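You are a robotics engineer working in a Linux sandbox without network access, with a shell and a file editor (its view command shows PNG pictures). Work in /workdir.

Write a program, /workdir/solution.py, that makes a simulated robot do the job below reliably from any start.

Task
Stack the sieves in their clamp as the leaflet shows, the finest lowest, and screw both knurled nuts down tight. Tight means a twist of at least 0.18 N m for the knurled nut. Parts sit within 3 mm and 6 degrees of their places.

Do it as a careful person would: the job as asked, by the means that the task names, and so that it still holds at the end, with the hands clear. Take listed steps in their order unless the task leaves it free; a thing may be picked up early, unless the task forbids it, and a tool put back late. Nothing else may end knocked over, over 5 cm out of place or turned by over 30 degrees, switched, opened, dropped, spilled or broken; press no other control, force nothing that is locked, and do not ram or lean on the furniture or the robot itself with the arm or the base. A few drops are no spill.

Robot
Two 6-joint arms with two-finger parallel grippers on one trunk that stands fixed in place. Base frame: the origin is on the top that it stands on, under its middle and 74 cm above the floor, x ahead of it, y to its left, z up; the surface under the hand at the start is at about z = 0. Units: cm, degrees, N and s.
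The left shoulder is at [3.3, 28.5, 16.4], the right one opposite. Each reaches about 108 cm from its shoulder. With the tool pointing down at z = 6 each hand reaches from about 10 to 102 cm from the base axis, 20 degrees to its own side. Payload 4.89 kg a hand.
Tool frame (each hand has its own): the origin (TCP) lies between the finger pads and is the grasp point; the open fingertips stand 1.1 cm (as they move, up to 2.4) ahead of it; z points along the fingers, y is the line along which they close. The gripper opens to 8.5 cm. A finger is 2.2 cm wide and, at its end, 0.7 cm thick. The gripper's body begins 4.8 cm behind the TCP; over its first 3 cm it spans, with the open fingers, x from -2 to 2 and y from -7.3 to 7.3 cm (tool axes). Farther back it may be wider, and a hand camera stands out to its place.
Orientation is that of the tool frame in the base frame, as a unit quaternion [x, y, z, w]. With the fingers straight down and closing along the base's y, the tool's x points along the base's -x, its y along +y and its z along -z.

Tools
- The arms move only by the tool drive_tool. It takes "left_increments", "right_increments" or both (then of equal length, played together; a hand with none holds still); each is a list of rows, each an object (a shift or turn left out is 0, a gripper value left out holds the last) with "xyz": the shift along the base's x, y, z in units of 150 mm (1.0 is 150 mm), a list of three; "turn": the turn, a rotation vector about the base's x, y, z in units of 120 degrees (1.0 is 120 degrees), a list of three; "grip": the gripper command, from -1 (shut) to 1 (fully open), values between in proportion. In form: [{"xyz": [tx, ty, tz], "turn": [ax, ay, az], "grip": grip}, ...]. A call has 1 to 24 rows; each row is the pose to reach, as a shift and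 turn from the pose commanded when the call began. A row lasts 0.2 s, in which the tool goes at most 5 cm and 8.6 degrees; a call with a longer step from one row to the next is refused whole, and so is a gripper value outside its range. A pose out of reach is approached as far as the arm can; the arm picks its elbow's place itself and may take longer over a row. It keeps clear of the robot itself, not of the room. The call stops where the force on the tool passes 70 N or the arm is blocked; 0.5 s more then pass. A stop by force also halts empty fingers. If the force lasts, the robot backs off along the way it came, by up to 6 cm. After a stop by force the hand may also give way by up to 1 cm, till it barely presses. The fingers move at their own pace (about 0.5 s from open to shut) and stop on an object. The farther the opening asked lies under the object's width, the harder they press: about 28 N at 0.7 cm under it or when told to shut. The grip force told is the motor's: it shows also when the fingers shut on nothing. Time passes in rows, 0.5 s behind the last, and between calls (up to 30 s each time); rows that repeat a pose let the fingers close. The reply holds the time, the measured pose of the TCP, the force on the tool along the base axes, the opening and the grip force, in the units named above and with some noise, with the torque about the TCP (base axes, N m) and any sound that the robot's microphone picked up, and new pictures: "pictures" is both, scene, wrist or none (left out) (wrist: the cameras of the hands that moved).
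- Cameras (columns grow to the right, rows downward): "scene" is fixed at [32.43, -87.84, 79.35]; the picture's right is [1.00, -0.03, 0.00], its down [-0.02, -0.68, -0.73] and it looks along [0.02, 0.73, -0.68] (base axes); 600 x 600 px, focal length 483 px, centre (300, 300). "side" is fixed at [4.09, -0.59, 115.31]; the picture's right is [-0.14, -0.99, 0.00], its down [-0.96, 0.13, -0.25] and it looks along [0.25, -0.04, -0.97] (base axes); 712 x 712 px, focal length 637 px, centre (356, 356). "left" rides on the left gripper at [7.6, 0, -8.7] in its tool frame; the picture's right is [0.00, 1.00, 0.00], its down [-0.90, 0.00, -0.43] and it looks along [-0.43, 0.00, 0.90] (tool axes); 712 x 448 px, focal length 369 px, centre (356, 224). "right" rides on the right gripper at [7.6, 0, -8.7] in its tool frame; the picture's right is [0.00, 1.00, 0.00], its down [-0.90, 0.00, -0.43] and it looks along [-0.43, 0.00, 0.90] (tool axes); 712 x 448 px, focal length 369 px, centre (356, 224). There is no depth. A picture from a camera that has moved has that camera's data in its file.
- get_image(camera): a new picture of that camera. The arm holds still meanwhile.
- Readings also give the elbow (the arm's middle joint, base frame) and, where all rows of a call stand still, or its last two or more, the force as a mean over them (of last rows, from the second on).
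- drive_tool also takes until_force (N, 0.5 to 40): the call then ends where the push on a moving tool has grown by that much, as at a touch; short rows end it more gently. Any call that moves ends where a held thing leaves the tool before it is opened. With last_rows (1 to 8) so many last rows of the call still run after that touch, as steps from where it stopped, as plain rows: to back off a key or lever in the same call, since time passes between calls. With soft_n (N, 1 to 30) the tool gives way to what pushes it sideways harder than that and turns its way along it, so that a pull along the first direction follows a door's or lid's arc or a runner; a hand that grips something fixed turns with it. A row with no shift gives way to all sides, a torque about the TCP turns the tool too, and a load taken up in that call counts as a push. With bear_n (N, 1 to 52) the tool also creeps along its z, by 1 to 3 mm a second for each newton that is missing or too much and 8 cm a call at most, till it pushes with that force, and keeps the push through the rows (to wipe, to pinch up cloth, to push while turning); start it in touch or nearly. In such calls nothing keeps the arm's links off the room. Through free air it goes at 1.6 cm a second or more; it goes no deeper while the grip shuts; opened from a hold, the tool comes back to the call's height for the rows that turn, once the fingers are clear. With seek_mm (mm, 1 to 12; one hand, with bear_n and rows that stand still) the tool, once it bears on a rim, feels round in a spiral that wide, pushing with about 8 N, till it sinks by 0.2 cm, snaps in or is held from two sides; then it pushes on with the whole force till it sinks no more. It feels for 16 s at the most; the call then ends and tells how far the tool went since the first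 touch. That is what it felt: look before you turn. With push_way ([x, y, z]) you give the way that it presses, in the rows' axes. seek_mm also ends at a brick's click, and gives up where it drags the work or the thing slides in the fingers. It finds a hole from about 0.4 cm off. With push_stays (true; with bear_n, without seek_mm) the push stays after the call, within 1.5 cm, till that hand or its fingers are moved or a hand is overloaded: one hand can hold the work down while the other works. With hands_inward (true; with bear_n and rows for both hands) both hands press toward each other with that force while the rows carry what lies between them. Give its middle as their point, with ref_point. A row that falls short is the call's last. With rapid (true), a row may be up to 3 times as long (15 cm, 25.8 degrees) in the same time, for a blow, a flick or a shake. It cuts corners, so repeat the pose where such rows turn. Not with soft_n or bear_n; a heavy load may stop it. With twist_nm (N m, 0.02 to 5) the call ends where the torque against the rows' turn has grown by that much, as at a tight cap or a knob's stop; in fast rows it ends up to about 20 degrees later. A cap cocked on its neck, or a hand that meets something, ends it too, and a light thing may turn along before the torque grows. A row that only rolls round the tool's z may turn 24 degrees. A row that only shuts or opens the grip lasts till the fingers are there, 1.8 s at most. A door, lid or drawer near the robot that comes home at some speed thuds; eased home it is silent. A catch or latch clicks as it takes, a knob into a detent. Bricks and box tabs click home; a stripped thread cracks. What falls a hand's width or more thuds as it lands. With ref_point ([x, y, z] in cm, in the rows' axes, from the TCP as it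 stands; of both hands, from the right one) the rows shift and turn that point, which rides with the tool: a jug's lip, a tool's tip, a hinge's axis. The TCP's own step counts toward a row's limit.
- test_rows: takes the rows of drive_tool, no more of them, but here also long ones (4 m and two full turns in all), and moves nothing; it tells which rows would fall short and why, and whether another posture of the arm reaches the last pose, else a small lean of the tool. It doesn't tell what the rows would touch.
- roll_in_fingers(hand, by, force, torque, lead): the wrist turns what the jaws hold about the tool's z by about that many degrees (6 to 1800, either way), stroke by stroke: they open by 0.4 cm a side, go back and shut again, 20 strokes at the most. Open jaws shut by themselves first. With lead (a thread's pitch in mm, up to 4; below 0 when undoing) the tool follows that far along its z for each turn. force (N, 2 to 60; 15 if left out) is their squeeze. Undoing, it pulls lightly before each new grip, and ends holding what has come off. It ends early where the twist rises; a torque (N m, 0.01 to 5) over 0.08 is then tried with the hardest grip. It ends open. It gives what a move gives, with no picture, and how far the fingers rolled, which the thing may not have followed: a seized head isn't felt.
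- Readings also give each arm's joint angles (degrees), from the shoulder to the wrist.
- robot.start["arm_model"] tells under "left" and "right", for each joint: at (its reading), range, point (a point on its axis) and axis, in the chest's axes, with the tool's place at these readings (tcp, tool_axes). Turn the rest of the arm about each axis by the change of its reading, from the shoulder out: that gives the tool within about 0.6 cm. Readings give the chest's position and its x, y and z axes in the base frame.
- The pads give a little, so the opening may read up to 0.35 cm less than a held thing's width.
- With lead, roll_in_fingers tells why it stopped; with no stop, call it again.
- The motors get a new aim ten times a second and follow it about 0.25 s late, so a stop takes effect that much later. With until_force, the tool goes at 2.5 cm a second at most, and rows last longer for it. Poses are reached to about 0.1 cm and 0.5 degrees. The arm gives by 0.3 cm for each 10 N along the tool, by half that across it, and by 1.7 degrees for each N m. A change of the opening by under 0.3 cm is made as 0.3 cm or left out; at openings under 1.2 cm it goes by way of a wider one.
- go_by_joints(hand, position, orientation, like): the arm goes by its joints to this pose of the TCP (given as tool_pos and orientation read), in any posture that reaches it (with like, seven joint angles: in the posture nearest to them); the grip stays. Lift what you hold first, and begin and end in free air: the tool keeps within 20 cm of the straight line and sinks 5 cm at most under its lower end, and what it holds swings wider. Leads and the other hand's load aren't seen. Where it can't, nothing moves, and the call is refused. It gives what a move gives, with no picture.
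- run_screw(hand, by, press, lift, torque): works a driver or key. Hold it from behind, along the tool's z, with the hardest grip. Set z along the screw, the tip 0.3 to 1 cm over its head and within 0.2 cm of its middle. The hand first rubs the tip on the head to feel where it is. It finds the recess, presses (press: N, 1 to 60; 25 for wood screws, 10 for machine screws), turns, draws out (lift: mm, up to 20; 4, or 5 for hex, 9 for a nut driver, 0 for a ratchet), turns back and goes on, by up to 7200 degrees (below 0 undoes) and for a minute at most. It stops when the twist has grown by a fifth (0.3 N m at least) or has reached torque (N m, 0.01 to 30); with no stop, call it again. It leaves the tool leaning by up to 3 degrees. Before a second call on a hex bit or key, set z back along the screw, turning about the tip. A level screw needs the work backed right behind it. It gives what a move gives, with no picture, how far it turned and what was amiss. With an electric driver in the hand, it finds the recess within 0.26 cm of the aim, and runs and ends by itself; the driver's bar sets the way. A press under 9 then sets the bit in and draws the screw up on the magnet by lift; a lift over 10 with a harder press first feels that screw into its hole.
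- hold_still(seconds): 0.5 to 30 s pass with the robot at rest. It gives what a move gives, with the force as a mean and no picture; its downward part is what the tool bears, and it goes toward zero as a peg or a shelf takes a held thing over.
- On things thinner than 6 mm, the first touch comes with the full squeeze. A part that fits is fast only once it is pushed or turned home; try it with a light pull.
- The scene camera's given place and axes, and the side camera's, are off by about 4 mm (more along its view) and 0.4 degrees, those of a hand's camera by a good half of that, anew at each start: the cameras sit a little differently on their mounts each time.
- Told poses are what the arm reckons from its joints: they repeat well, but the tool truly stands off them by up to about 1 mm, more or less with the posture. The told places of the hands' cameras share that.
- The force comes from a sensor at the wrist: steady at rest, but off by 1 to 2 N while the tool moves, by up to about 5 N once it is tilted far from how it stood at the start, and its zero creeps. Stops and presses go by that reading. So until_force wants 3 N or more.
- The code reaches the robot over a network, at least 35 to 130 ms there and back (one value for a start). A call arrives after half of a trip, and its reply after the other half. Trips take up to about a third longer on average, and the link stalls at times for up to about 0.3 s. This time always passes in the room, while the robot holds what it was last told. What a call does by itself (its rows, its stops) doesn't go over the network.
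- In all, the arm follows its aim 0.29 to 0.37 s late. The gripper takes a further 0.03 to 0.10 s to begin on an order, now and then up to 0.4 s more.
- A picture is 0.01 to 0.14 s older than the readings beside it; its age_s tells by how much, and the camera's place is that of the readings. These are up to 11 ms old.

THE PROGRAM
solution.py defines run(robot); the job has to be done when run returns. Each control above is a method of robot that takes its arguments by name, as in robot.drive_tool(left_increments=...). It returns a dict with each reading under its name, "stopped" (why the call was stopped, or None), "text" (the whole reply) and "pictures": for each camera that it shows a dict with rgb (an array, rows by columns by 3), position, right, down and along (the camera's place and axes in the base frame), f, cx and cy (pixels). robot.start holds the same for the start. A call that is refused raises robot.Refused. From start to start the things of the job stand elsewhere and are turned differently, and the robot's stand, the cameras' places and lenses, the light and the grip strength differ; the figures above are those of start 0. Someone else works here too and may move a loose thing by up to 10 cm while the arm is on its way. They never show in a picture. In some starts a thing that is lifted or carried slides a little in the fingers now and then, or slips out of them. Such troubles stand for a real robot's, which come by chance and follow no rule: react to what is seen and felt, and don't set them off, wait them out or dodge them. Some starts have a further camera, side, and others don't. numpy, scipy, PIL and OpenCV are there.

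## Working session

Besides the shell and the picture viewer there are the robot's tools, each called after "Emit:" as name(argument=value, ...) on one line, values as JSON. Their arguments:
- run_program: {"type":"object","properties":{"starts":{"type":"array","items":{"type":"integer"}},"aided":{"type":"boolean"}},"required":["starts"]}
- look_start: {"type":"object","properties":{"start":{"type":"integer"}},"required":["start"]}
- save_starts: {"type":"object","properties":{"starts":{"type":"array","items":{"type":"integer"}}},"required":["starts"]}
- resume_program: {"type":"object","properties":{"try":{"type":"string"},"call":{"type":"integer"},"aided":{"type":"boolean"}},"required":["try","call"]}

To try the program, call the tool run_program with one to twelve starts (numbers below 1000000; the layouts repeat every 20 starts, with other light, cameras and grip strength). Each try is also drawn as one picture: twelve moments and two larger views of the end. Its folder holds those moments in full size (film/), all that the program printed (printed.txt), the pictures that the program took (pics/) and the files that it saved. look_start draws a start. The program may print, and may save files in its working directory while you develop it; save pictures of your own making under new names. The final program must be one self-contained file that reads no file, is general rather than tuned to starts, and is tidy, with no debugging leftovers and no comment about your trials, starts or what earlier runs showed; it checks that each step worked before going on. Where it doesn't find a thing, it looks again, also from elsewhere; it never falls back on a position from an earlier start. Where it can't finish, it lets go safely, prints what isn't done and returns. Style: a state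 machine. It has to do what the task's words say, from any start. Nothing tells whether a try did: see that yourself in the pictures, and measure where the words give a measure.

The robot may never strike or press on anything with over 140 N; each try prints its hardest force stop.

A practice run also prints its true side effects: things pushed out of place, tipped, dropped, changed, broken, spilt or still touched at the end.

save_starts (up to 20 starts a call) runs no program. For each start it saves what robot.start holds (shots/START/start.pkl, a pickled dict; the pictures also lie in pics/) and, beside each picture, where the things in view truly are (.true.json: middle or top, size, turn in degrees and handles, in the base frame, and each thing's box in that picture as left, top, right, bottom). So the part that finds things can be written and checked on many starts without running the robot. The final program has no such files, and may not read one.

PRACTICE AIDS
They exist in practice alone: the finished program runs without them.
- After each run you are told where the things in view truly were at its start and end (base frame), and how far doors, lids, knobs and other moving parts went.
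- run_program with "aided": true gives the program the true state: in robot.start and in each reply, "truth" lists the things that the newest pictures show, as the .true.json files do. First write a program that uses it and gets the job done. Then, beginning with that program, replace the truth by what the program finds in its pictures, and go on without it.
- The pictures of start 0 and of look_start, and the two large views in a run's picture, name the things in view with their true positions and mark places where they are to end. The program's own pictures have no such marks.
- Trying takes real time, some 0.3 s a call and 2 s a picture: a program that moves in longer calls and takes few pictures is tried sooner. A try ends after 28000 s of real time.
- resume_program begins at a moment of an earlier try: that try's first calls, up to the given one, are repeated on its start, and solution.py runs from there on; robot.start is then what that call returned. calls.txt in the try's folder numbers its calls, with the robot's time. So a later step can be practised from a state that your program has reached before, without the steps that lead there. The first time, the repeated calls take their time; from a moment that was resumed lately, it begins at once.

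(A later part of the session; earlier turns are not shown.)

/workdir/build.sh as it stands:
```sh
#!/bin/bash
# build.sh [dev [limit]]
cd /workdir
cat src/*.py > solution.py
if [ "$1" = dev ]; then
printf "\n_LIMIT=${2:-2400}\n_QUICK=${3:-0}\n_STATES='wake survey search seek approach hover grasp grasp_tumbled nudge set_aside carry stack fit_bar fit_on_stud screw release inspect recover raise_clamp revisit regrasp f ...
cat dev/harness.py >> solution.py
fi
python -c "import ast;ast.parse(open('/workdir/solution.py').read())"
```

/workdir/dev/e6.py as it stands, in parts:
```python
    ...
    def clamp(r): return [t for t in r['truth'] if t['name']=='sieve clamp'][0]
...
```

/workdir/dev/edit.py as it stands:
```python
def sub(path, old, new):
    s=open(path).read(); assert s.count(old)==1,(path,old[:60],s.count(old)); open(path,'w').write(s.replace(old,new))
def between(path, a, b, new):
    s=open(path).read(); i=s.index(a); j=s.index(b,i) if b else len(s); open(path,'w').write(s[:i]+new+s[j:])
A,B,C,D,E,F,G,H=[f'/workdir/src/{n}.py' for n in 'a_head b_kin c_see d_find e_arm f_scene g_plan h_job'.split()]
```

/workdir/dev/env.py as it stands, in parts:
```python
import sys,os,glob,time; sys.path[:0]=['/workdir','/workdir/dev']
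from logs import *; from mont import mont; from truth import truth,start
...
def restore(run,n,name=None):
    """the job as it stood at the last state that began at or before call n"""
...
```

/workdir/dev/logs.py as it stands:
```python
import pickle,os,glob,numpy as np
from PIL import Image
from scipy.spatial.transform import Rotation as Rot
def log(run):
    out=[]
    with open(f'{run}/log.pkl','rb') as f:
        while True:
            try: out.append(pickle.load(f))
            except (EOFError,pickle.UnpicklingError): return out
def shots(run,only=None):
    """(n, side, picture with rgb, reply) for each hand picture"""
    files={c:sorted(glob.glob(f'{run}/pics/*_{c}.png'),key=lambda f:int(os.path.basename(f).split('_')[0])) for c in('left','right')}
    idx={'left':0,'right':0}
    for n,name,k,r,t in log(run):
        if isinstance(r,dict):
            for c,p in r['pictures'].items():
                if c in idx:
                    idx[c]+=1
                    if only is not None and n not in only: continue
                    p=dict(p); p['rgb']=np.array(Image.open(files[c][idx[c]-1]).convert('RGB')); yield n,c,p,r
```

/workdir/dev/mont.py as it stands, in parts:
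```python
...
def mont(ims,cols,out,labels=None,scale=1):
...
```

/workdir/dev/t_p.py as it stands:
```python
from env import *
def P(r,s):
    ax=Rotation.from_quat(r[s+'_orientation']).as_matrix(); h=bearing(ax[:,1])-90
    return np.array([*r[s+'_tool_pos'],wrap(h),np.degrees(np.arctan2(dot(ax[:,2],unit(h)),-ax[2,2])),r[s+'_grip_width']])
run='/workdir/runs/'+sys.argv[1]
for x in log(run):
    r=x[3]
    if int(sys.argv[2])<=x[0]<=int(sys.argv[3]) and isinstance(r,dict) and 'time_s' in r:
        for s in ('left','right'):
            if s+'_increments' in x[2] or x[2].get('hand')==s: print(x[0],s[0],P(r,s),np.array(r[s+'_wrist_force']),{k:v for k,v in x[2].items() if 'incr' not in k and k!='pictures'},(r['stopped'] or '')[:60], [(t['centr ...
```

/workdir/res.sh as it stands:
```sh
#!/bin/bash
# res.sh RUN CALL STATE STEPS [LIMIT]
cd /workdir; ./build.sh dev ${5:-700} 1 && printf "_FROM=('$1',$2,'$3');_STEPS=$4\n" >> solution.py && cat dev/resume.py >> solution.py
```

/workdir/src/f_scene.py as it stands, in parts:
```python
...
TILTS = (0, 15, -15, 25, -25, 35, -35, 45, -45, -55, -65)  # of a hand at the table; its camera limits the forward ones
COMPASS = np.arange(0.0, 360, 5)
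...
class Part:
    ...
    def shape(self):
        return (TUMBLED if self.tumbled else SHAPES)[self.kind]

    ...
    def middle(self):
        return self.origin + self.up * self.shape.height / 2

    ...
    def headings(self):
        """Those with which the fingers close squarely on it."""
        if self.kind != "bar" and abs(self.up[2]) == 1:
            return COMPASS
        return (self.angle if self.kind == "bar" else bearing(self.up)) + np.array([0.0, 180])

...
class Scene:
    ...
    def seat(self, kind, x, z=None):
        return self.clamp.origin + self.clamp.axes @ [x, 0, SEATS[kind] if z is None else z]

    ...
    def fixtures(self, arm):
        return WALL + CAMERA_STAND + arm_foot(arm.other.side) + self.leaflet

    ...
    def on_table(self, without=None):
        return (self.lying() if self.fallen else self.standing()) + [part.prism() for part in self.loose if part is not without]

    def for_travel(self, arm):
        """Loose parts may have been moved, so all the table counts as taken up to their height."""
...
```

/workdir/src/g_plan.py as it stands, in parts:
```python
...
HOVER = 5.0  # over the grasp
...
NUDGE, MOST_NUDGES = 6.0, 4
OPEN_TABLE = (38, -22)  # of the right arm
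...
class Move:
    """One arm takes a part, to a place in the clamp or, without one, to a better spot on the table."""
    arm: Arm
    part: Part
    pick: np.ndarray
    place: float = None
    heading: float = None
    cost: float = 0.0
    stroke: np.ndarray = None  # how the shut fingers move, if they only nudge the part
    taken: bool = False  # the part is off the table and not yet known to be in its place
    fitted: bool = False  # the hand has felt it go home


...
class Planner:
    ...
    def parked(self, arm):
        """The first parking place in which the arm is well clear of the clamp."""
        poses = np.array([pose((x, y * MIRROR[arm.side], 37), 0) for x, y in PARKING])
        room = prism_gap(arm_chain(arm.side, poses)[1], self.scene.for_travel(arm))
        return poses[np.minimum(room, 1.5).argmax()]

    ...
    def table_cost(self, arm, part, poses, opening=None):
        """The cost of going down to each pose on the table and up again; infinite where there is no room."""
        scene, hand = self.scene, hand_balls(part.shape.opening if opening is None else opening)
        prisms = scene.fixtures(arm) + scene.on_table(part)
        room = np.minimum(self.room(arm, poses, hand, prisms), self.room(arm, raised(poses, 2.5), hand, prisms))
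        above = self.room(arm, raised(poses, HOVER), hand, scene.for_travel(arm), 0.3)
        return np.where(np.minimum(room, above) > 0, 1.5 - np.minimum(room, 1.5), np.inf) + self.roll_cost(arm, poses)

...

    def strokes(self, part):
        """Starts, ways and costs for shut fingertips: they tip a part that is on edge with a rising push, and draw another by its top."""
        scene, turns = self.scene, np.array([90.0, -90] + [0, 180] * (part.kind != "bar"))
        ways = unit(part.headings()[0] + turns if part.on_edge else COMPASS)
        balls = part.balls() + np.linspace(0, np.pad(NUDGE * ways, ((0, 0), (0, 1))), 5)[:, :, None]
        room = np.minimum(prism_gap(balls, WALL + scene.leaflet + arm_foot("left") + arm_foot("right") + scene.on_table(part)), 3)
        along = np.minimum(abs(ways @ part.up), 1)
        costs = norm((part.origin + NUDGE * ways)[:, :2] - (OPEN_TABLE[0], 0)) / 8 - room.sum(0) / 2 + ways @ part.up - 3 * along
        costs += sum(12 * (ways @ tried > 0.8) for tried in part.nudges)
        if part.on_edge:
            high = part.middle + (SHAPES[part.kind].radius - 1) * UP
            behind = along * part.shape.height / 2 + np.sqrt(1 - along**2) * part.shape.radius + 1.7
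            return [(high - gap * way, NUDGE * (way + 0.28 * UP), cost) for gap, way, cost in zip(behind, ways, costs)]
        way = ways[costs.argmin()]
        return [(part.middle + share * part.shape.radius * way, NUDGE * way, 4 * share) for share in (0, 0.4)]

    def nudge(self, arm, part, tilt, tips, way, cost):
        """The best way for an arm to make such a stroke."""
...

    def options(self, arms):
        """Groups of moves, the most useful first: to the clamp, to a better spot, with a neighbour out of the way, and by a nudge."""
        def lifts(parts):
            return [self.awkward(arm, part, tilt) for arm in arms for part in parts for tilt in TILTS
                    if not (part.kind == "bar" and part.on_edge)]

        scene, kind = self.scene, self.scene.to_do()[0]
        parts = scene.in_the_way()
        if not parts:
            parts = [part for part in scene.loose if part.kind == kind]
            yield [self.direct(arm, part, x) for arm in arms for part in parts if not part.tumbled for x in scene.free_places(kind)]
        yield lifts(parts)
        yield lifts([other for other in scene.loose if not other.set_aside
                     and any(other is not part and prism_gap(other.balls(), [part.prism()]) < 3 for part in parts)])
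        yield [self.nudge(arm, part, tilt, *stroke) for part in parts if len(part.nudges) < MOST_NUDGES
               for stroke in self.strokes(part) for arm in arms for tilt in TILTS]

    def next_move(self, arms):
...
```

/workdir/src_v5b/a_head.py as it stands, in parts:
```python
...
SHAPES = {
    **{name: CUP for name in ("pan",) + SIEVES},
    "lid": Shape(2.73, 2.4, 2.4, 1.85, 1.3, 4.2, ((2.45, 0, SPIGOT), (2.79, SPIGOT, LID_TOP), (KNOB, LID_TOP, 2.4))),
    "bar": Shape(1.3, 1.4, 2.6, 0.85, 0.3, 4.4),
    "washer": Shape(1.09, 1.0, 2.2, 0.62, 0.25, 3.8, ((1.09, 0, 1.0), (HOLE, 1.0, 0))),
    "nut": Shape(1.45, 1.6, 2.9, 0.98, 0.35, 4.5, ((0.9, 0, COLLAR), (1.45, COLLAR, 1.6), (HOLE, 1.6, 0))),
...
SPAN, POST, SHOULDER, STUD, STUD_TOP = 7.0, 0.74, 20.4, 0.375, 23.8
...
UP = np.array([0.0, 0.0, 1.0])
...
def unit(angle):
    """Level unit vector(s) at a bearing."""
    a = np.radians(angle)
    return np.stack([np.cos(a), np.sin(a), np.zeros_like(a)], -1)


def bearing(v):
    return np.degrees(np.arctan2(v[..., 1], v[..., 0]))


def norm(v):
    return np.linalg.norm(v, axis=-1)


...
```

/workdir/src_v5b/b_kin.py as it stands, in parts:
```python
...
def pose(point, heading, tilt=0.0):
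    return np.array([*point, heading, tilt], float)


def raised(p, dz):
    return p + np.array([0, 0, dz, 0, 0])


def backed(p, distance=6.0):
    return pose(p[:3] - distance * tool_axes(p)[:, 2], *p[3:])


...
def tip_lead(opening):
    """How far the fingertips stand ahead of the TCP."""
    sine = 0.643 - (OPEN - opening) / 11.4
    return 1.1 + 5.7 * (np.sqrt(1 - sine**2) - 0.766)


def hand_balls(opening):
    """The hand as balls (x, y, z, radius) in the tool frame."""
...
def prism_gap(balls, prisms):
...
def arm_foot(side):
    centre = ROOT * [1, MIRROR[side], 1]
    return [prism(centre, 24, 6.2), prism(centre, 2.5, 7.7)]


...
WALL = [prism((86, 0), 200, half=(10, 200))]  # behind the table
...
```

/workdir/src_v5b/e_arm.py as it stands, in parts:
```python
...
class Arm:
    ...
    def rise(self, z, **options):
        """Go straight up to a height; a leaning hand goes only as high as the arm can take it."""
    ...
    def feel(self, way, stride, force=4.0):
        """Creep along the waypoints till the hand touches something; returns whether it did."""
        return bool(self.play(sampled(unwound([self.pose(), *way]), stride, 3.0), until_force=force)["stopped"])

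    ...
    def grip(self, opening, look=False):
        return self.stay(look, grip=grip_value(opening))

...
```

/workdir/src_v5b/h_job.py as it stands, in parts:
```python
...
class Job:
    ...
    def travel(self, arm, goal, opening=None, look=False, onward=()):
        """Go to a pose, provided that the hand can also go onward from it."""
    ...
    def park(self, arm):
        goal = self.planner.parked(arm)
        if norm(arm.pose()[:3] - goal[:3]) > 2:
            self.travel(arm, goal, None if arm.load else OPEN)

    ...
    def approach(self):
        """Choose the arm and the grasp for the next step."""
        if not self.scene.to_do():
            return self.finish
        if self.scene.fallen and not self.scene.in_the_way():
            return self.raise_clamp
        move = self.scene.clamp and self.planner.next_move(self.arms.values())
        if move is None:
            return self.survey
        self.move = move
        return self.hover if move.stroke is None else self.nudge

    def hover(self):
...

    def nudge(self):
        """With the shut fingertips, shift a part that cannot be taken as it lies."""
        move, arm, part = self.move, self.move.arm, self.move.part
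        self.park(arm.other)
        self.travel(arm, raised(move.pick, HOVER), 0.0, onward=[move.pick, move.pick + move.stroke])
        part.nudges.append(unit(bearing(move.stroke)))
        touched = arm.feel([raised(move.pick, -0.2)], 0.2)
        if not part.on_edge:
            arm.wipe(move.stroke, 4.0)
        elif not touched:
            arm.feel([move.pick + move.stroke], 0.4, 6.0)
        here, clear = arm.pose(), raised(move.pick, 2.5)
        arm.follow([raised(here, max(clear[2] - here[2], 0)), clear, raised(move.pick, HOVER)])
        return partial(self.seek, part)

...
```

View /workdir/pics/m.png

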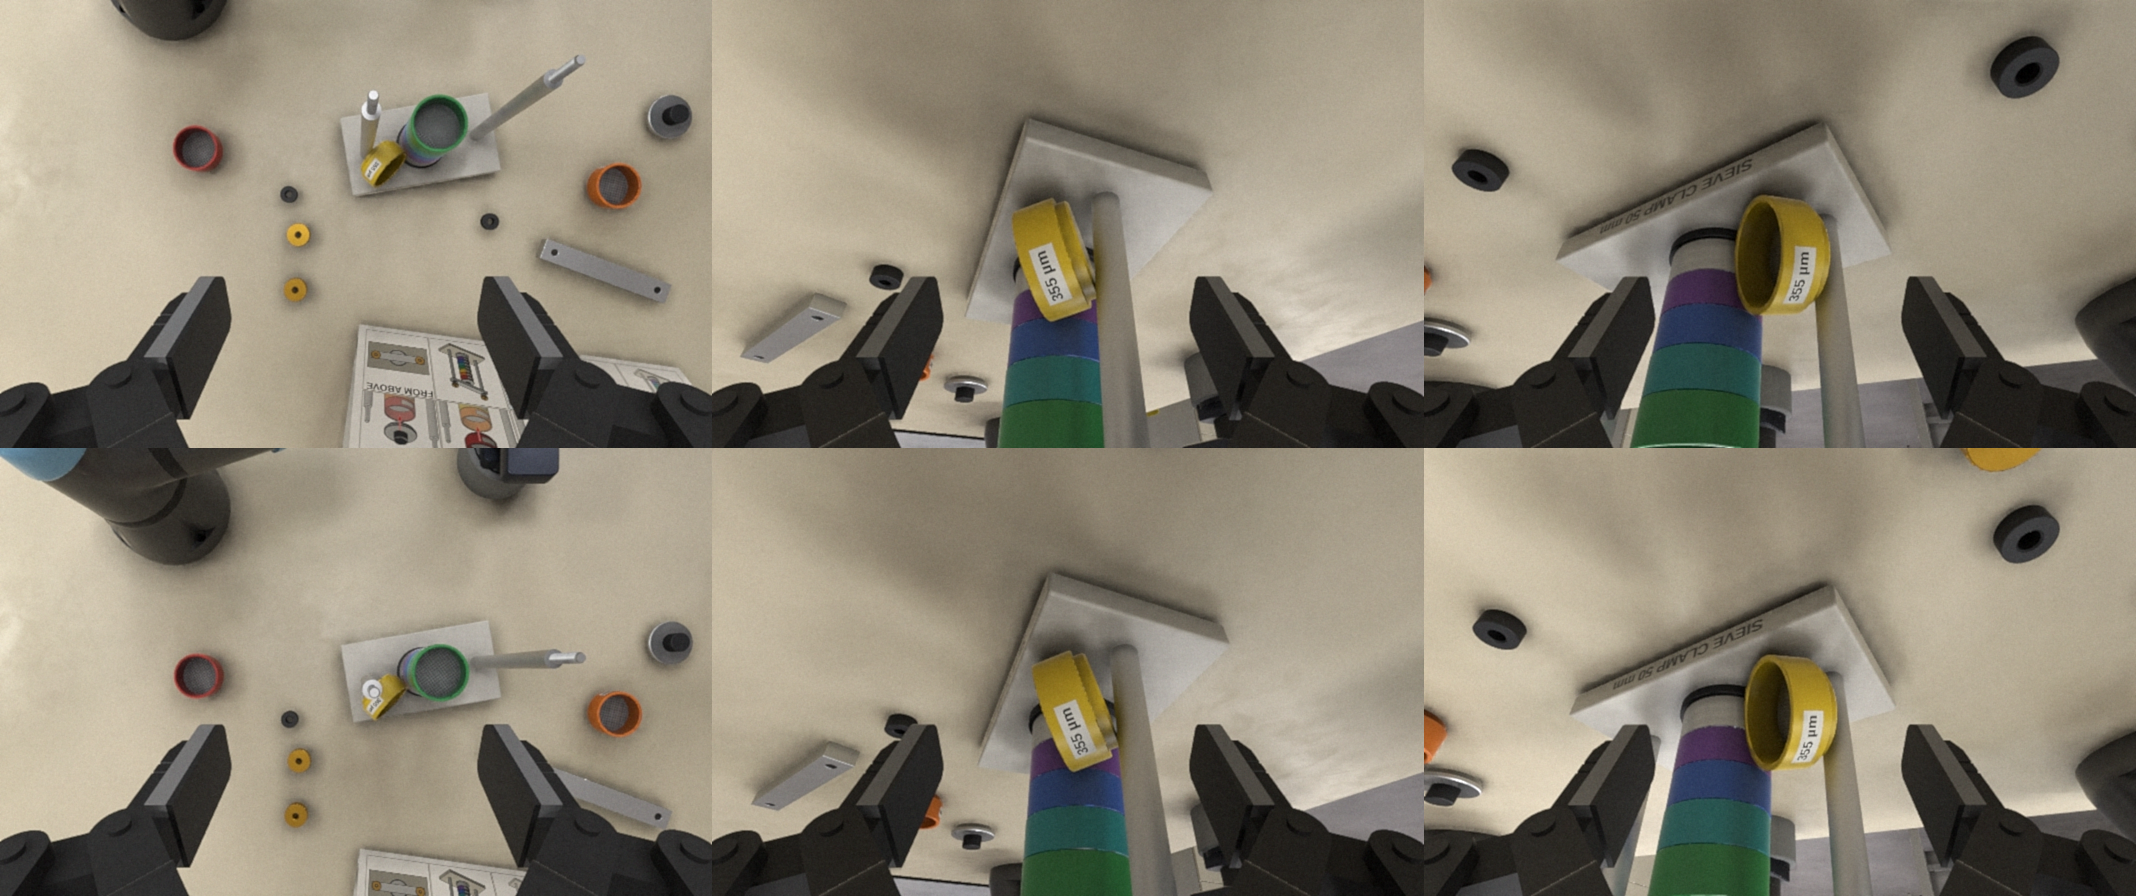

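```bash
cd /workdir && cat > dev/t_wedge.py <<'EOF'
exec(open('dev/env.py').read())
job=restore('runs/037_start307',25,'approach'); sc=job.scene; pl=job.planner
part=[p for p in sc.loose if p.kind=='yellow'][0]; part.nudges=[]
print(part.middle,part.up,sc.seat('bar',SPAN),sc.seat('bar',-SPAN),sc.clamp.origin)
for turn in (0,180,90,-90,45,-45,135,-135):
    way=unit(bearing(part.up)+turn); along=min(abs(way@part.up),1)
    behind = along * part.shape.height / 2 + np.sqrt(1 - along**2) * part.shape.radius + 1.7
    for off in (0,0.7,-0.7,1.0,-1.0):
      for down in (1,2.5):
        tips=part.middle+(2.79-down)*UP-behind*way+off*2.79*unit(bearing(way)+90)
        for L in (6,4):
            ms=[pl.nudge(arm,part,tilt,tips,L*(way+0.28*UP),0) for arm in job.arms.values() for tilt in TILTS]
            m=min(ms,key=lambda m:m.cost)
            if np.isfinite(m.cost): print(turn,off,down,L,m.arm.side,m.pick,'%.1f'%m.cost); break
EOF
time python dev/t_wedge.py
```

```text
[ 30.17 -14.84   4.79] [0.67 0.7  0.25] [ 28.53 -16.75  20.39] [26.16 -2.96 20.41] [27.34 -9.84 -0.  ]
0 -0.7 1 6 right [ 29.54 -20.72   7.96 285.   -55.  ] 4.7
0 -0.7 2.5 6 right [ 29.54 -20.72   6.46 285.   -55.  ] 4.7
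0 -1.0 1 6 right [ 29.72 -20.41   8.75  95.    25.  ] 3.6
0 -1.0 2.5 6 right [ 29.72 -20.41   7.25  95.    25.  ] 3.6
180 0.7 1 6 right [ 36.08 -14.5    7.59 335.   -65.  ] 5.1
180 0.7 2.5 6 right [ 36.08 -14.5    6.09 335.   -65.  ] 5.1
180 1.0 1 6 right [ 34.8  -15.17   8.75  95.    25.  ] 3.5
180 1.0 2.5 6 right [ 35.29 -14.99   7.25 125.    25.  ] 3.8
90 0 1 6 right [ 34.99 -18.54   8.28 340.   -45.  ] 4.0
90 0 2.5 6 right [ 35.07 -18.26   6.78 350.   -45.  ] 4.0
90 -0.7 1 6 right [ 36.6  -17.23   7.96 340.   -55.  ] 3.7
90 -0.7 2.5 6 right [ 36.6  -17.23   6.46 340.   -55.  ] 3.7
90 -1.0 1 6 right [ 36.53 -16.65   8.55 330.   -35.  ] 2.9
90 -1.0 2.5 6 right [ 36.53 -16.65   7.05 330.   -35.  ] 2.9
45 0 1 6 right [ 31.91 -19.16   8.28  10.   -45.  ] 4.2
45 0 2.5 6 right [ 32.2  -19.63   6.46 355.   -55.  ] 4.3
45 -0.7 1 6 right [ 33.08 -20.49   8.55 310.   -35.  ] 3.1
45 -0.7 2.5 6 right [ 32.78 -20.26   7.25 125.    25.  ] 3.3
45 -1.0 1 6 right [ 33.39 -19.93   8.9  125.    15.  ] 2.5
45 -1.0 2.5 6 right [ 33.39 -19.93   7.4  125.    15.  ] 2.5
135 0 1 4 right [ 36.49 -14.77   8.28   0.   -45.  ] 3.8
135 0 2.5 4 right [ 36.49 -14.77   6.78   0.   -45.  ] 3.8
135 0.7 1 4 right [ 35.65 -17.3    8.75 145.    25.  ] 3.3
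135 0.7 2.5 4 right [ 35.65 -17.3    7.25 145.    25.  ] 3.3
135 -0.7 1 4 right [ 35.78 -12.81   8.75   0.   -25.  ] 3.0
135 -0.7 2.5 4 right [ 35.76 -12.99   7.25 350.   -25.  ] 3.0
135 1.0 1 4 right [ 35.1  -18.54   8.75 105.    25.  ] 2.9
135 1.0 2.5 4 right [ 35.1  -18.54   7.25 105.    25.  ] 2.9
135 -1.0 1 4 right [ 36.22 -12.83   8.28 330.   -45.  ] 3.3
135 -1.0 2.5 4 right [ 36.22 -12.83   6.78 330.   -45.  ] 3.3
-135 0.7 1 6 right [ 33.42 -10.31   8.55 355.   -35.  ] 3.5
-135 0.7 2.5 6 right [ 33.74 -10.33   6.78 355.   -45.  ] 3.8
-135 1.0 1 6 right [ 33.43 -10.48   8.9  150.    15.  ] 2.7
-135 1.0 2.5 6 right [ 33.68  -9.04   7.05  55.   -35.  ] 2.9
real	6m52.598s
user	5m44.342s
sys	1m8.217s
```

```bash
cd /workdir && python - <<'EOF'
import os
os.chdir('/workdir/dev')
exec(open('edit.py').read())
sub(G,'''            high = part.middle + (SHAPES[part.kind].radius - 1) * UP
''','''            radius = SHAPES[part.kind].radius
''')
sub(G,'''            return [(high - gap * way, NUDGE * (way + 0.28 * UP), cost) for gap, way, cost in zip(behind, ways, costs)]
''','''            return [(part.middle - gap * way + radius * (aside * np.cross(UP, way) + np.sqrt(1 - aside**2) * UP) - UP,
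                     NUDGE * (way + 0.28 * UP), cost + 2 * abs(aside)) for gap, way, cost in zip(behind, ways, costs)
                    for aside in (0, 0.7, -0.7) if not aside or abs(way @ part.up) > 0.5]
''')
EOF
./res.sh 027_start307 143 seek 1 900
```

```text
(no output)
```

Emit:
resume_program(try="027_start307", call=143)

```text
start 307: the program ran to its end; ended at 583 s after 111 calls; force stops 0; side effects: none; picture: runs/038_start307/film.png
truly, at the start (base frame, cm): sieve clamp middle [27.4, -9.9, 11.9], turned -80.0 degrees; collecting pan middle [15.3, 1.8, 1.3], turned -64.0 degrees; purple sieve middle [40.2, -36.7, 1.3], turned -120.0 degrees; blue sieve middle [33.1, 25.3, 1.3], turned -79.0 degrees; teal sieve middle [31.9, -48.6, 1.3], turned -94.0 degrees; green sieve middle [24.6, 7.8, 1.3], turned -102.0 degrees; yellow sieve middle [17.7, -25.6, 1.3], turned -51.0 degrees; orange sieve middle [32.7, 14.7, 1.3], turned -81.0 degrees; red sieve middle [28.0, -38.0, 1.3], turned -67.0 degrees; sieve lid middle [23.7, 22.4, 1.2], turned -85.0 degrees; clamp bar middle [43.5, 14.0, 0.7], turned -110.0 degrees; thick washer middle [37.2, -0.6, 0.5], turned -105.0 degrees; thick washer middle [33.6, -26.7, 0.5], turned -83.0 degrees; knurled nut middle [45.9, -25.8, 0.8], turned -171.0 degrees; knurled nut middle [38.8, -25.4, 0.8], turned 172.0 degrees; leaflet middle [63.0, 1.9, 13.3], turned -98.0 degrees
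truly, at the end (base frame, cm): sieve clamp middle [27.4, -9.9, 11.9], turned -80.0 degrees; collecting pan middle [27.4, -9.8, 3.2], turned 30.0 degrees; purple sieve middle [27.4, -9.8, 5.2], turned -79.0 degrees; blue sieve middle [27.4, -9.8, 7.2], turned -81.0 degrees; teal sieve middle [27.4, -9.8, 9.2], turned -81.0 degrees; green sieve middle [27.4, -9.8, 11.2], turned -81.0 degrees; yellow sieve middle [30.8, -14.8, 4.7], turned -21.0 degrees; orange sieve middle [32.7, 14.7, 1.3], turned -81.0 degrees; red sieve middle [28.0, -38.0, 1.3], turned -67.0 degrees; sieve lid middle [23.7, 22.4, 1.2], turned -85.0 degrees; clamp bar middle [43.5, 14.0, 0.7], turned -110.0 degrees; thick washer middle [37.2, -0.6, 0.5], turned -105.0 degrees; thick washer middle [33.6, -26.7, 0.5], turned -83.0 degrees; knurled nut middle [45.9, -25.8, 0.8], turned -171.0 degrees; knurled nut middle [38.8, -25.4, 0.8], turned 172.0 degrees
stopped: no yellow stands in view and within reach; not done: yellow, orange, red, lid, bar, washer, washer, nut, nut
200 MB real 395 s, sim 583 s, 111 calls
```

```bash
cd /workdir && cut -c1-170 runs/038_start307/trace.txt | head -70; cat runs/038_start307/printed.txt
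```

```text
[0 0s] SEEK yellow 
[2 266s]    strays [array([ 29.6, -14.6])]
[9 276s]    lay yellow [ 29.31 -15.8    4.52] a40.9 lean77.3 v1.00 f0.65 -> [ 29.31 -15.8    4.52] up [0.69 0.69 0.22] tumbled True
[9 276s] APPROACH yellow 
[9 276s] NUDGE yellow 
[16 326s] SEEK yellow 
[18 330s]    strays [array([ 31.8, -13.4])]
[24 338s]    lay yellow [ 30.47 -14.97   4.68] a-88.9 lean90.5 v1.00 f0.63 -> [ 30.47 -14.97   4.68] up [ 0.57  0.82 -0.01] tumbled True
[24 338s] APPROACH yellow 
[24 338s] NUDGE yellow 
[31 380s] SEEK yellow 
[33 383s]    strays [array([ 32.8, -14. ])]
[39 391s]    lay yellow [ 31.24 -15.47   4.68] a109.7 lean89.8 v1.00 f0.70 -> [ 31.24 -15.47   4.68] up [0.65 0.76 0.  ] tumbled True
[39 391s] APPROACH yellow 
[39 391s] NUDGE yellow 
[46 438s] SEEK yellow 
[48 440s]    strays [array([ 33.2, -14. ])]
[54 449s]    lay yellow [ 31.61 -15.58   4.61] a-114.5 lean91.9 v1.00 f0.71 -> [ 31.61 -15.58   4.61] up [ 0.64  0.77 -0.03] tumbled True
[54 449s] APPROACH yellow 
[54 449s] NUDGE yellow 
[61 496s] SEEK yellow 
[63 499s]    strays [array([ 31.2, -14.4])]
[69 507s]    lay yellow [ 29.96 -15.75   4.18] a43.3 lean65.0 v1.00 f0.72 -> [ 29.96 -15.75   4.18] up [0.55 0.72 0.42] tumbled True
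[69 507s] APPROACH yellow 
[69 507s] SURVEY yellow 
[79 530s]    take_stock missing [] yellow:1.70 washer:1.96 washer:1.95 orange:1.71 lid:1.48 red:1.47 nut:1.45 bar:1.29 nut:1.25
[79 530s] APPROACH yellow 
[79 530s] SURVEY yellow 
[89 546s]    take_stock missing [] yellow:1.70 washer:1.95 washer:1.94 orange:1.77 lid:1.53 nut:1.48 red:1.41 bar:1.34 nut:1.23
[89 546s] APPROACH yellow 
[89 546s] SURVEY yellow 
[99 562s]    take_stock missing [] yellow:1.70 washer:2.42 washer:1.90 orange:1.71 lid:1.57 red:1.49 nut:1.42 bar:1.26 nut:1.20
[99 562s] APPROACH yellow 
[99 562s] SURVEY yellow 
[109 578s]    take_stock missing [] yellow:1.70 washer:1.95 washer:1.89 orange:1.72 lid:1.56 red:1.49 nut:1.41 bar:1.25 nut:1.20
[109 578s] APPROACH yellow 
[109 578s] SURVEY yellow 
[109 578s] GIVE_UP yellow 
stopped: no yellow stands in view and within reach; not done: yellow, orange, red, lid, bar, washer, washer, nut, nut
200 MB real 395 s, sim 583 s, 111 calls
```

```bash
cd /workdir && for a in "12 15" "27 30" "42 45" "57 60"; do python dev/t_p.py 038_start307 $a | cut -c1-150; done; python - <<'EOF'
exec(open('dev/env.py').read())
S=list(shots('runs/038_start307'))
print([(n,c) for n,c,p,r in S][:16])
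ims=[p['rgb'].astype(np.uint8) for n,c,p,r in S if 17<n<70]
mont([i[:, 100:612] for i in ims[:12]],3,'/workdir/pics/m.png')
EOF
```

```text
12 r [ 29.44 -20.77  12.16 -80.1  -55.03   0.  ] [-2.   0.4  0.2] {}  []
13 r [ 29.41 -20.78   9.61 -80.09 -54.88   0.  ] [-1.8  0.3  0.6] {'until_force': 4.0}  []
14 r [ 29.36 -20.78   6.98 -80.09 -54.88   0.  ] [-1.9  0.   0.8] {'until_force': 4.0}  []
15 r [ 33.65 -16.44   8.75 -79.91 -55.31   0.  ] [-2.2  0.1 -0.4] {'until_force': 6.0}  []
27 r [ 36.31 -17.38  13.12 -35.01 -45.1    0.  ] [-0.9  0.  -0.5] {}  []
28 r [ 36.26 -17.45  10.59 -35.01 -45.1    0.  ] [-1.2  0.6 -0.1] {'until_force': 4.0}  []
29 r [ 36.31 -17.43   7.85 -35.01 -45.1    0.  ] [-1.7  0.3 -0.1] {'until_force': 4.0}  []
30 r [ 33.43 -15.41   9.2  -35.01 -45.1    0.  ] [ 0.3 -1.3  1.8] {'until_force': 6.0} stopped in row 12 (right hand): the force on the tool change []
42 r [ 36.23 -18.04  13.66 -39.88 -25.06   0.  ] [-0.8  0.2  0.1] {}  []
43 r [ 36.28 -18.02  10.94 -39.88 -25.06   0.  ] [-0.9  0.3  0.2] {'until_force': 4.0}  []
44 r [ 36.3  -18.09   8.47 -39.88 -25.06   0.  ] [-0.9  0.6 -0.1] {'until_force': 4.0}  []
45 r [ 31.64 -14.12  10.29 -40.38 -24.96   0.  ] [-0.7  0.6 -0.4] {'until_force': 6.0}  []
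57 r [ 36.62 -18.04  13.53 -40.16 -24.94   0.  ] [-0.4  0.   0. ] {}  []
58 r [ 36.65 -18.14  10.8  -40.21 -24.97   0.  ] [-0.5  0.6 -0.1] {'until_force': 4.0}  []
59 r [ 36.64 -18.06   8.39 -40.18 -24.98   0.  ] [-0.3  0.4 -0.1] {'until_force': 4.0}  []
60 r [ 32.06 -14.23  10.12 -39.59 -24.82   0.  ] [-0.3  0.6 -0.4] {'until_force': 6.0}  []
[(2, 'right'), (6, 'right'), (9, 'right'), (18, 'right'), (21, 'right'), (24, 'right'), (33, 'right'), (36, 'right'), (39, 'right'), (48, 'right'), (51, 'right'), (54, 'right'), (63, 'right'), (66, 'right'), (69, 'right'), (71, 'right')]
```

View /workdir/pics/m.png

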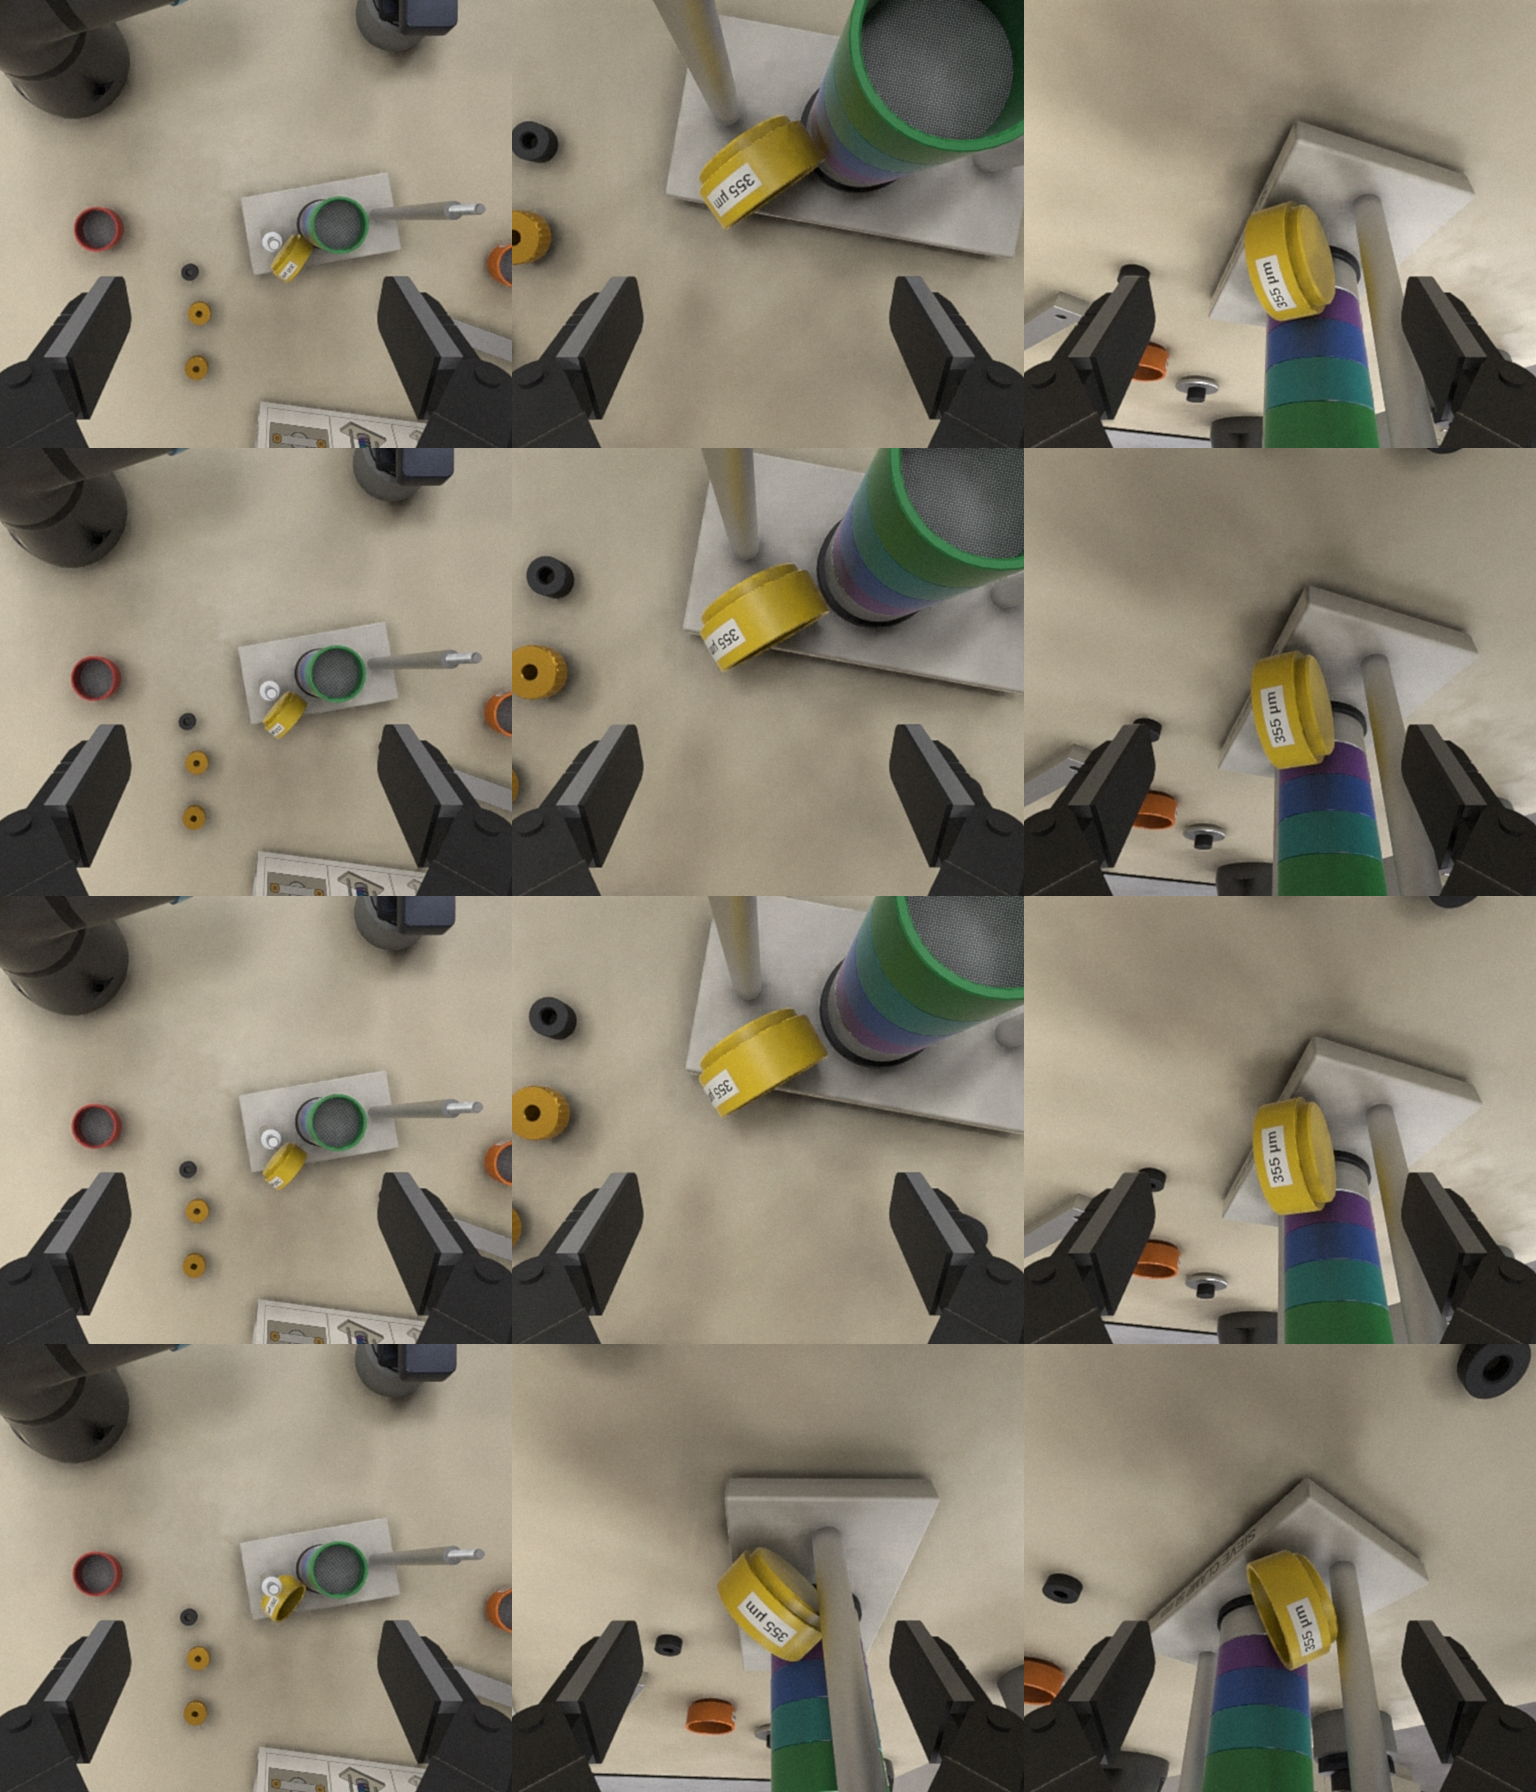

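```bash
cd /workdir && cp -r src /tmp/src_aside && python - <<'EOF'
import os
os.chdir('/workdir/dev')
exec(open('edit.py').read())
between(G,'    def strokes(self, part):','    def options(self, arms):','''    def way_costs(self, part, ways):
        """How unpromising it is to shift a part along each of these level ways."""
        balls = part.balls() + np.linspace(0, np.pad(NUDGE * ways, ((0, 0), (0, 1))), 5)[:, :, None]
        room = prism_gap(balls, WALL + self.scene.leaflet + arm_foot("left") + arm_foot("right") + self.scene.on_table(part))
        costs = norm((part.origin + NUDGE * ways)[:, :2] - (OPEN_TABLE[0], 0)) / 8 - np.minimum(room, 3).sum(0) / 2
        return costs + sum(12 * (ways @ tried > 0.8) for tried in part.nudges)

    def freest_way(self, part):
        return unit(COMPASS[self.way_costs(part, unit(COMPASS)).argmin()])

    def strokes(self, part):
        """Starts, ways and costs for shut fingertips: they tip a part that is on edge with a rising push, and draw another by its top."""
        if not part.on_edge:
            way = self.freest_way(part)
            return [(part.middle + share * part.shape.radius * way, NUDGE * way, 4 * share) for share in (0, 0.4)]
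        ways = unit(part.headings() + 90 * (part.kind == "bar"))
        behind, high = min(2 * part.shape.radius, part.shape.height) / 2 + 1.7, part.middle + (SHAPES[part.kind].radius - 1) * UP
        return [(high - behind * way, NUDGE * (way + 0.28 * UP), cost + way @ part.up) for way, cost in zip(ways, self.way_costs(part, ways))]

    def stroke_cost(self, arm, part, starts, stroke, opening):
        """The cost of going down to each pose and making a stroke from it."""
        scene = self.scene
        cost = self.table_cost(arm, part, starts, opening) + abs(starts[:, 4]) / 25 + norm(starts[:, :2] - self.parked(arm)[:2]) / 40
        for share in np.linspace(0.25, 1, 4):
            cost[self.room(arm, starts + share * stroke, hand_balls(opening), scene.fixtures(arm) + scene.on_table(part)) < 0] = np.inf
        return cost

    def nudge(self, arm, part, tilt, tips, way, cost):
        """The best way for an arm to make a stroke with shut fingertips."""
        starts = np.array([backed(pose(tips, heading, tilt), tip_lead(0)) for heading in COMPASS])
        cost += self.stroke_cost(arm, part, starts, pose(way, 0), 0.0)
        if part.on_edge:
            cost += self.table_cost(arm, None, starts, 0.0)
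        return Move(arm, part, starts[cost.argmin()], cost=cost.min(), stroke=pose(way, 0))

    def pinch(self, arm, part):
        """The best way for an arm to take a round part that is on edge by its faces, and to draw it into the open."""
        shape, stroke = part.shape, pose(NUDGE * self.freest_way(part), 0)
        opening, back = shape.height + 1.8, tip_lead(shape.height) + shape.radius - min(1.6, 1.2 * shape.radius)
        starts = np.array([backed(pose(part.middle, heading + 90, tilt), back) for heading in part.headings() for tilt in TILTS])
        cost = self.stroke_cost(arm, part, starts, stroke, opening)
        cost += self.table_cost(arm, part, raised(starts + stroke, shape.radius - part.middle[2]), opening)
        return Move(arm, part, starts[cost.argmin()], cost=cost.min(), stroke=stroke, opening=opening)

''')
sub(G,'''    stroke: np.ndarray = None  # how the shut fingers move, if they only nudge the part
''','''    stroke: np.ndarray = None  # how the fingers move, if they only shift the part
    opening: float = 0.0  # and how wide they come to it then
''')
sub(G,'''        yield [self.nudge(arm, part, tilt, *stroke) for part in parts if len(part.nudges) < MOST_NUDGES
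               for stroke in self.strokes(part) for arm in arms for tilt in TILTS]
''','''        parts = [part for part in parts if len(part.nudges) < MOST_NUDGES]
        yield [self.pinch(arm, part) for part in parts for arm in arms if part.on_edge and part.kind != "bar" and len(part.nudges) != 2]
        yield [self.nudge(arm, part, tilt, *stroke) for part in parts for stroke in self.strokes(part) for arm in arms for tilt in TILTS]
''')
sub(G,'with a neighbour out of the way, and by a nudge."""','with a neighbour out of the way, and out of a corner."""')
sub(H,'''        return self.hover if move.stroke is None else self.nudge
''','''        return self.hover if move.stroke is None else self.draw_out if move.opening else self.nudge
''')
sub(H,'''    def nudge(self):
        """With the shut fingertips, shift a part that cannot be taken as it lies."""
        move, arm, part = self.move, self.move.arm, self.move.part
        self.park(arm.other)
        self.travel(arm, raised(move.pick, HOVER), 0.0, onward=[move.pick, move.pick + move.stroke])
        part.nudges.append(unit(bearing(move.stroke)))
        touched = arm.feel([raised(move.pick, -0.2)], 0.2)
        if not part.on_edge:
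''','''    def begin_stroke(self):
        """Bring the fingers down to where a stroke begins; returns whether they touched something."""
        move = self.move
        self.park(move.arm.other)
        self.travel(move.arm, raised(move.pick, HOVER), move.opening, onward=[move.pick, move.pick + move.stroke])
        move.part.nudges.append(unit(bearing(move.stroke)))
        return move.arm.feel([raised(move.pick, -0.2)], 0.2)

    def draw_out(self):
        """Pinch the faces of a part that stands on edge in a tight corner, and stand it in the open."""
        move, arm, part = self.move, self.move.arm, self.move.part
        if not self.begin_stroke():
            end = move.pick + move.stroke
            arm.grip(part.shape.height - 1.0)
            arm.feel([raised(move.pick, 0.4), raised(end, 0.4), raised(end, part.shape.radius - part.middle[2] - 0.6)], 0.3, 6.0)
            arm.grip(move.opening)
        arm.rise(move.pick[2] + HOVER)
        return partial(self.seek, part)

    def nudge(self):
        """With the shut fingertips, shift a part that cannot be taken as it lies."""
        move, arm, part = self.move, self.move.arm, self.move.part
        touched = self.begin_stroke()
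        if not part.on_edge:
''')
EOF
sed -i 's/grasp_tumbled nudge/grasp_tumbled nudge draw_out/' build.sh
cat > dev/t_wedge.py <<'EOF'
exec(open('dev/env.py').read())
for run,n,kind in (('037_start307',9,'yellow'),('037_start307',25,'yellow'),('038_start307',9,'yellow'),('038_start307',24,'yellow'),('038_start307',69,'yellow'),('035_start7',18,'washer')):
    job=restore('runs/'+run,n,'approach'); sc=job.scene; pl=job.planner
    part=[p for p in sc.loose if p.kind==kind][0]; part.nudges=[]
    for arm in job.arms.values():
        m=pl.pinch(arm,part); print(run,n,part.middle,part.up,arm.side,m.pick,m.stroke,m.cost)
EOF
time python dev/t_wedge.py
```

```text
037_start307 9 [ 30.37 -14.81   4.88] [-0.71 -0.65 -0.26] right [ 30.37 -14.81   8.45 -47.81   0.  ] [5.64 2.05 0.   0.   0.  ] inf
037_start307 9 [ 30.37 -14.81   4.88] [-0.71 -0.65 -0.26] left [ 30.37 -14.81   8.45 -47.81   0.  ] [5.64 2.05 0.   0.   0.  ] inf
037_start307 25 [ 30.17 -14.84   4.79] [0.67 0.7  0.25] right [ 30.17 -14.84   8.37 135.88   0.  ] [5.64 2.05 0.   0.   0.  ] inf
037_start307 25 [ 30.17 -14.84   4.79] [0.67 0.7  0.25] left [ 30.17 -14.84   8.37 135.88   0.  ] [5.64 2.05 0.   0.   0.  ] inf
038_start307 9 [ 30.2 -14.9   4.8] [0.69 0.69 0.22] right [ 30.2  -14.9    8.38 135.02   0.  ] [5.64 2.05 0.   0.   0.  ] inf
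038_start307 9 [ 30.2 -14.9   4.8] [0.69 0.69 0.22] left [ 30.2  -14.9    8.38 135.02   0.  ] [5.64 2.05 0.   0.   0.  ] inf
038_start307 24 [ 31.22 -13.9    4.67] [ 0.57  0.82 -0.01] right [ 33.29 -15.35   7.2  325.13 -45.  ] [5.8  1.55 0.   0.   0.  ] 4.064573330364397
038_start307 24 [ 31.22 -13.9    4.67] [ 0.57  0.82 -0.01] left [ 31.22 -13.9    8.24 145.13   0.  ] [5.8  1.55 0.   0.   0.  ] inf
038_start307 69 [ 30.67 -14.82   4.73] [0.55 0.72 0.42] right [ 33.   -16.59   6.79 322.64 -55.  ] [5.64 2.05 0.   0.   0.  ] 4.660832326610049
038_start307 69 [ 30.67 -14.82   4.73] [0.55 0.72 0.42] left [ 30.67 -14.82   8.31 142.64   0.  ] [5.64 2.05 0.   0.   0.  ] inf
035_start7 18 [33.07 -4.63  1.09] [-0.56  0.83  0.01] right [ 33.07  -4.63   3.31 214.3    0.  ] [4.91 3.44 0.   0.   0.  ] inf
035_start7 18 [33.07 -4.63  1.09] [-0.56  0.83  0.01] left [ 33.07  -4.63   3.31 214.3    0.  ] [4.91 3.44 0.   0.   0.  ] inf
real	0m1.817s
user	0m1.733s
sys	0m0.198s
```

```bash
cd /workdir && cat > dev/t_wedge2.py <<'EOF'
exec(open('dev/env.py').read())
for run,n,kind in (('037_start307',25,'yellow'),('038_start307',9,'yellow'),('035_start7',18,'washer')):
    job=restore('runs/'+run,n,'approach'); sc=job.scene; pl=job.planner
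    part=[p for p in sc.loose if p.kind==kind][0]; part.nudges=[]; shape=part.shape
    for arm in job.arms.values():
      for ov,extra in ((1.6,1.8),(1.1,1.8),(1.1,1.2),(0.8,1.2)):
        opening, back = shape.height + extra, tip_lead(shape.height) + shape.radius - min(ov, 1.2 * shape.radius)
        starts = np.array([backed(pose(part.middle, heading + 90, tilt), back) for heading in part.headings() for tilt in TILTS])
        hand=hand_balls(opening); pr=sc.fixtures(arm)+sc.on_table(part)
        r=np.minimum(pl.room(arm,starts,hand,pr),pl.room(arm,raised(starts,2.5),hand,pr)); a=pl.room(arm,raised(starts,5),hand,sc.for_travel(arm),0.3)
        i=np.minimum(r,a).argmax(); print(run,n,arm.side,ov,extra,starts[i],'%.2f %.2f'%(r[i],a[i]))
EOF
time python dev/t_wedge2.py
```

```text
037_start307 25 right 1.6 1.8 [ 32.5  -17.09   6.3  315.88 -65.  ] -0.35 -0.28
037_start307 25 right 1.1 1.8 [ 32.82 -17.41   6.51 315.88 -65.  ] 0.10 0.17
037_start307 25 right 1.1 1.2 [ 32.82 -17.41   6.51 315.88 -65.  ] 0.04 0.11
037_start307 25 right 0.8 1.2 [ 33.02 -17.6    6.64 315.88 -65.  ] 0.31 0.38
037_start307 25 left 1.6 1.8 [ 32.27 -16.88   6.84 315.88 -55.  ] -0.61 -0.54
037_start307 25 left 1.1 1.8 [ 32.57 -17.16   7.13 315.88 -55.  ] -0.20 -0.13
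037_start307 25 left 1.1 1.2 [ 32.57 -17.16   7.13 315.88 -55.  ] -0.25 -0.18
037_start307 25 left 0.8 1.2 [ 32.74 -17.33   7.3  315.88 -55.  ] -0.01 0.06
038_start307 9 right 1.6 1.8 [ 32.5  -17.19   6.32 315.02 -65.  ] -0.32 -0.25
038_start307 9 right 1.1 1.8 [ 32.82 -17.51   6.53 315.02 -65.  ] 0.13 0.20
038_start307 9 right 1.1 1.2 [ 32.82 -17.51   6.53 315.02 -65.  ] 0.07 0.14
038_start307 9 right 0.8 1.2 [ 33.01 -17.7    6.66 315.02 -65.  ] 0.34 0.41
038_start307 9 left 1.6 1.8 [ 32.28 -16.97   6.86 315.02 -55.  ] -0.58 -0.51
038_start307 9 left 1.1 1.8 [ 32.57 -17.26   7.14 315.02 -55.  ] -0.17 -0.10
038_start307 9 left 1.1 1.2 [ 32.57 -17.26   7.14 315.02 -55.  ] -0.22 -0.16
038_start307 9 left 0.8 1.2 [ 32.74 -17.43   7.32 315.02 -55.  ] 0.02 0.09
035_start7 18 right 1.6 1.8 [ 34.56  -3.61   2.36 394.3  -55.  ] -0.14 2.34
035_start7 18 right 1.1 1.8 [ 34.71  -3.51   2.48 394.3  -55.  ] -0.05 2.46
035_start7 18 right 1.1 1.2 [ 34.48  -3.67   2.81 394.3  -45.  ] -0.01 2.57
035_start7 18 right 0.8 1.2 [ 34.66  -3.55   3.02 394.3  -45.  ] 0.22 2.78
035_start7 18 left 1.6 1.8 [ 34.72  -3.5    2.03 394.3  -65.  ] -0.02 1.87
035_start7 18 left 1.1 1.8 [ 34.88  -3.39   2.12 394.3  -65.  ] 0.08 1.77
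035_start7 18 left 1.1 1.2 [ 34.71  -3.51   2.48 394.3  -55.  ] 0.12 2.44
035_start7 18 left 0.8 1.2 [ 34.91  -3.37   2.66 394.3  -55.  ] 0.37 2.61
real	0m1.344s
user	0m1.357s
sys	0m0.107s
```

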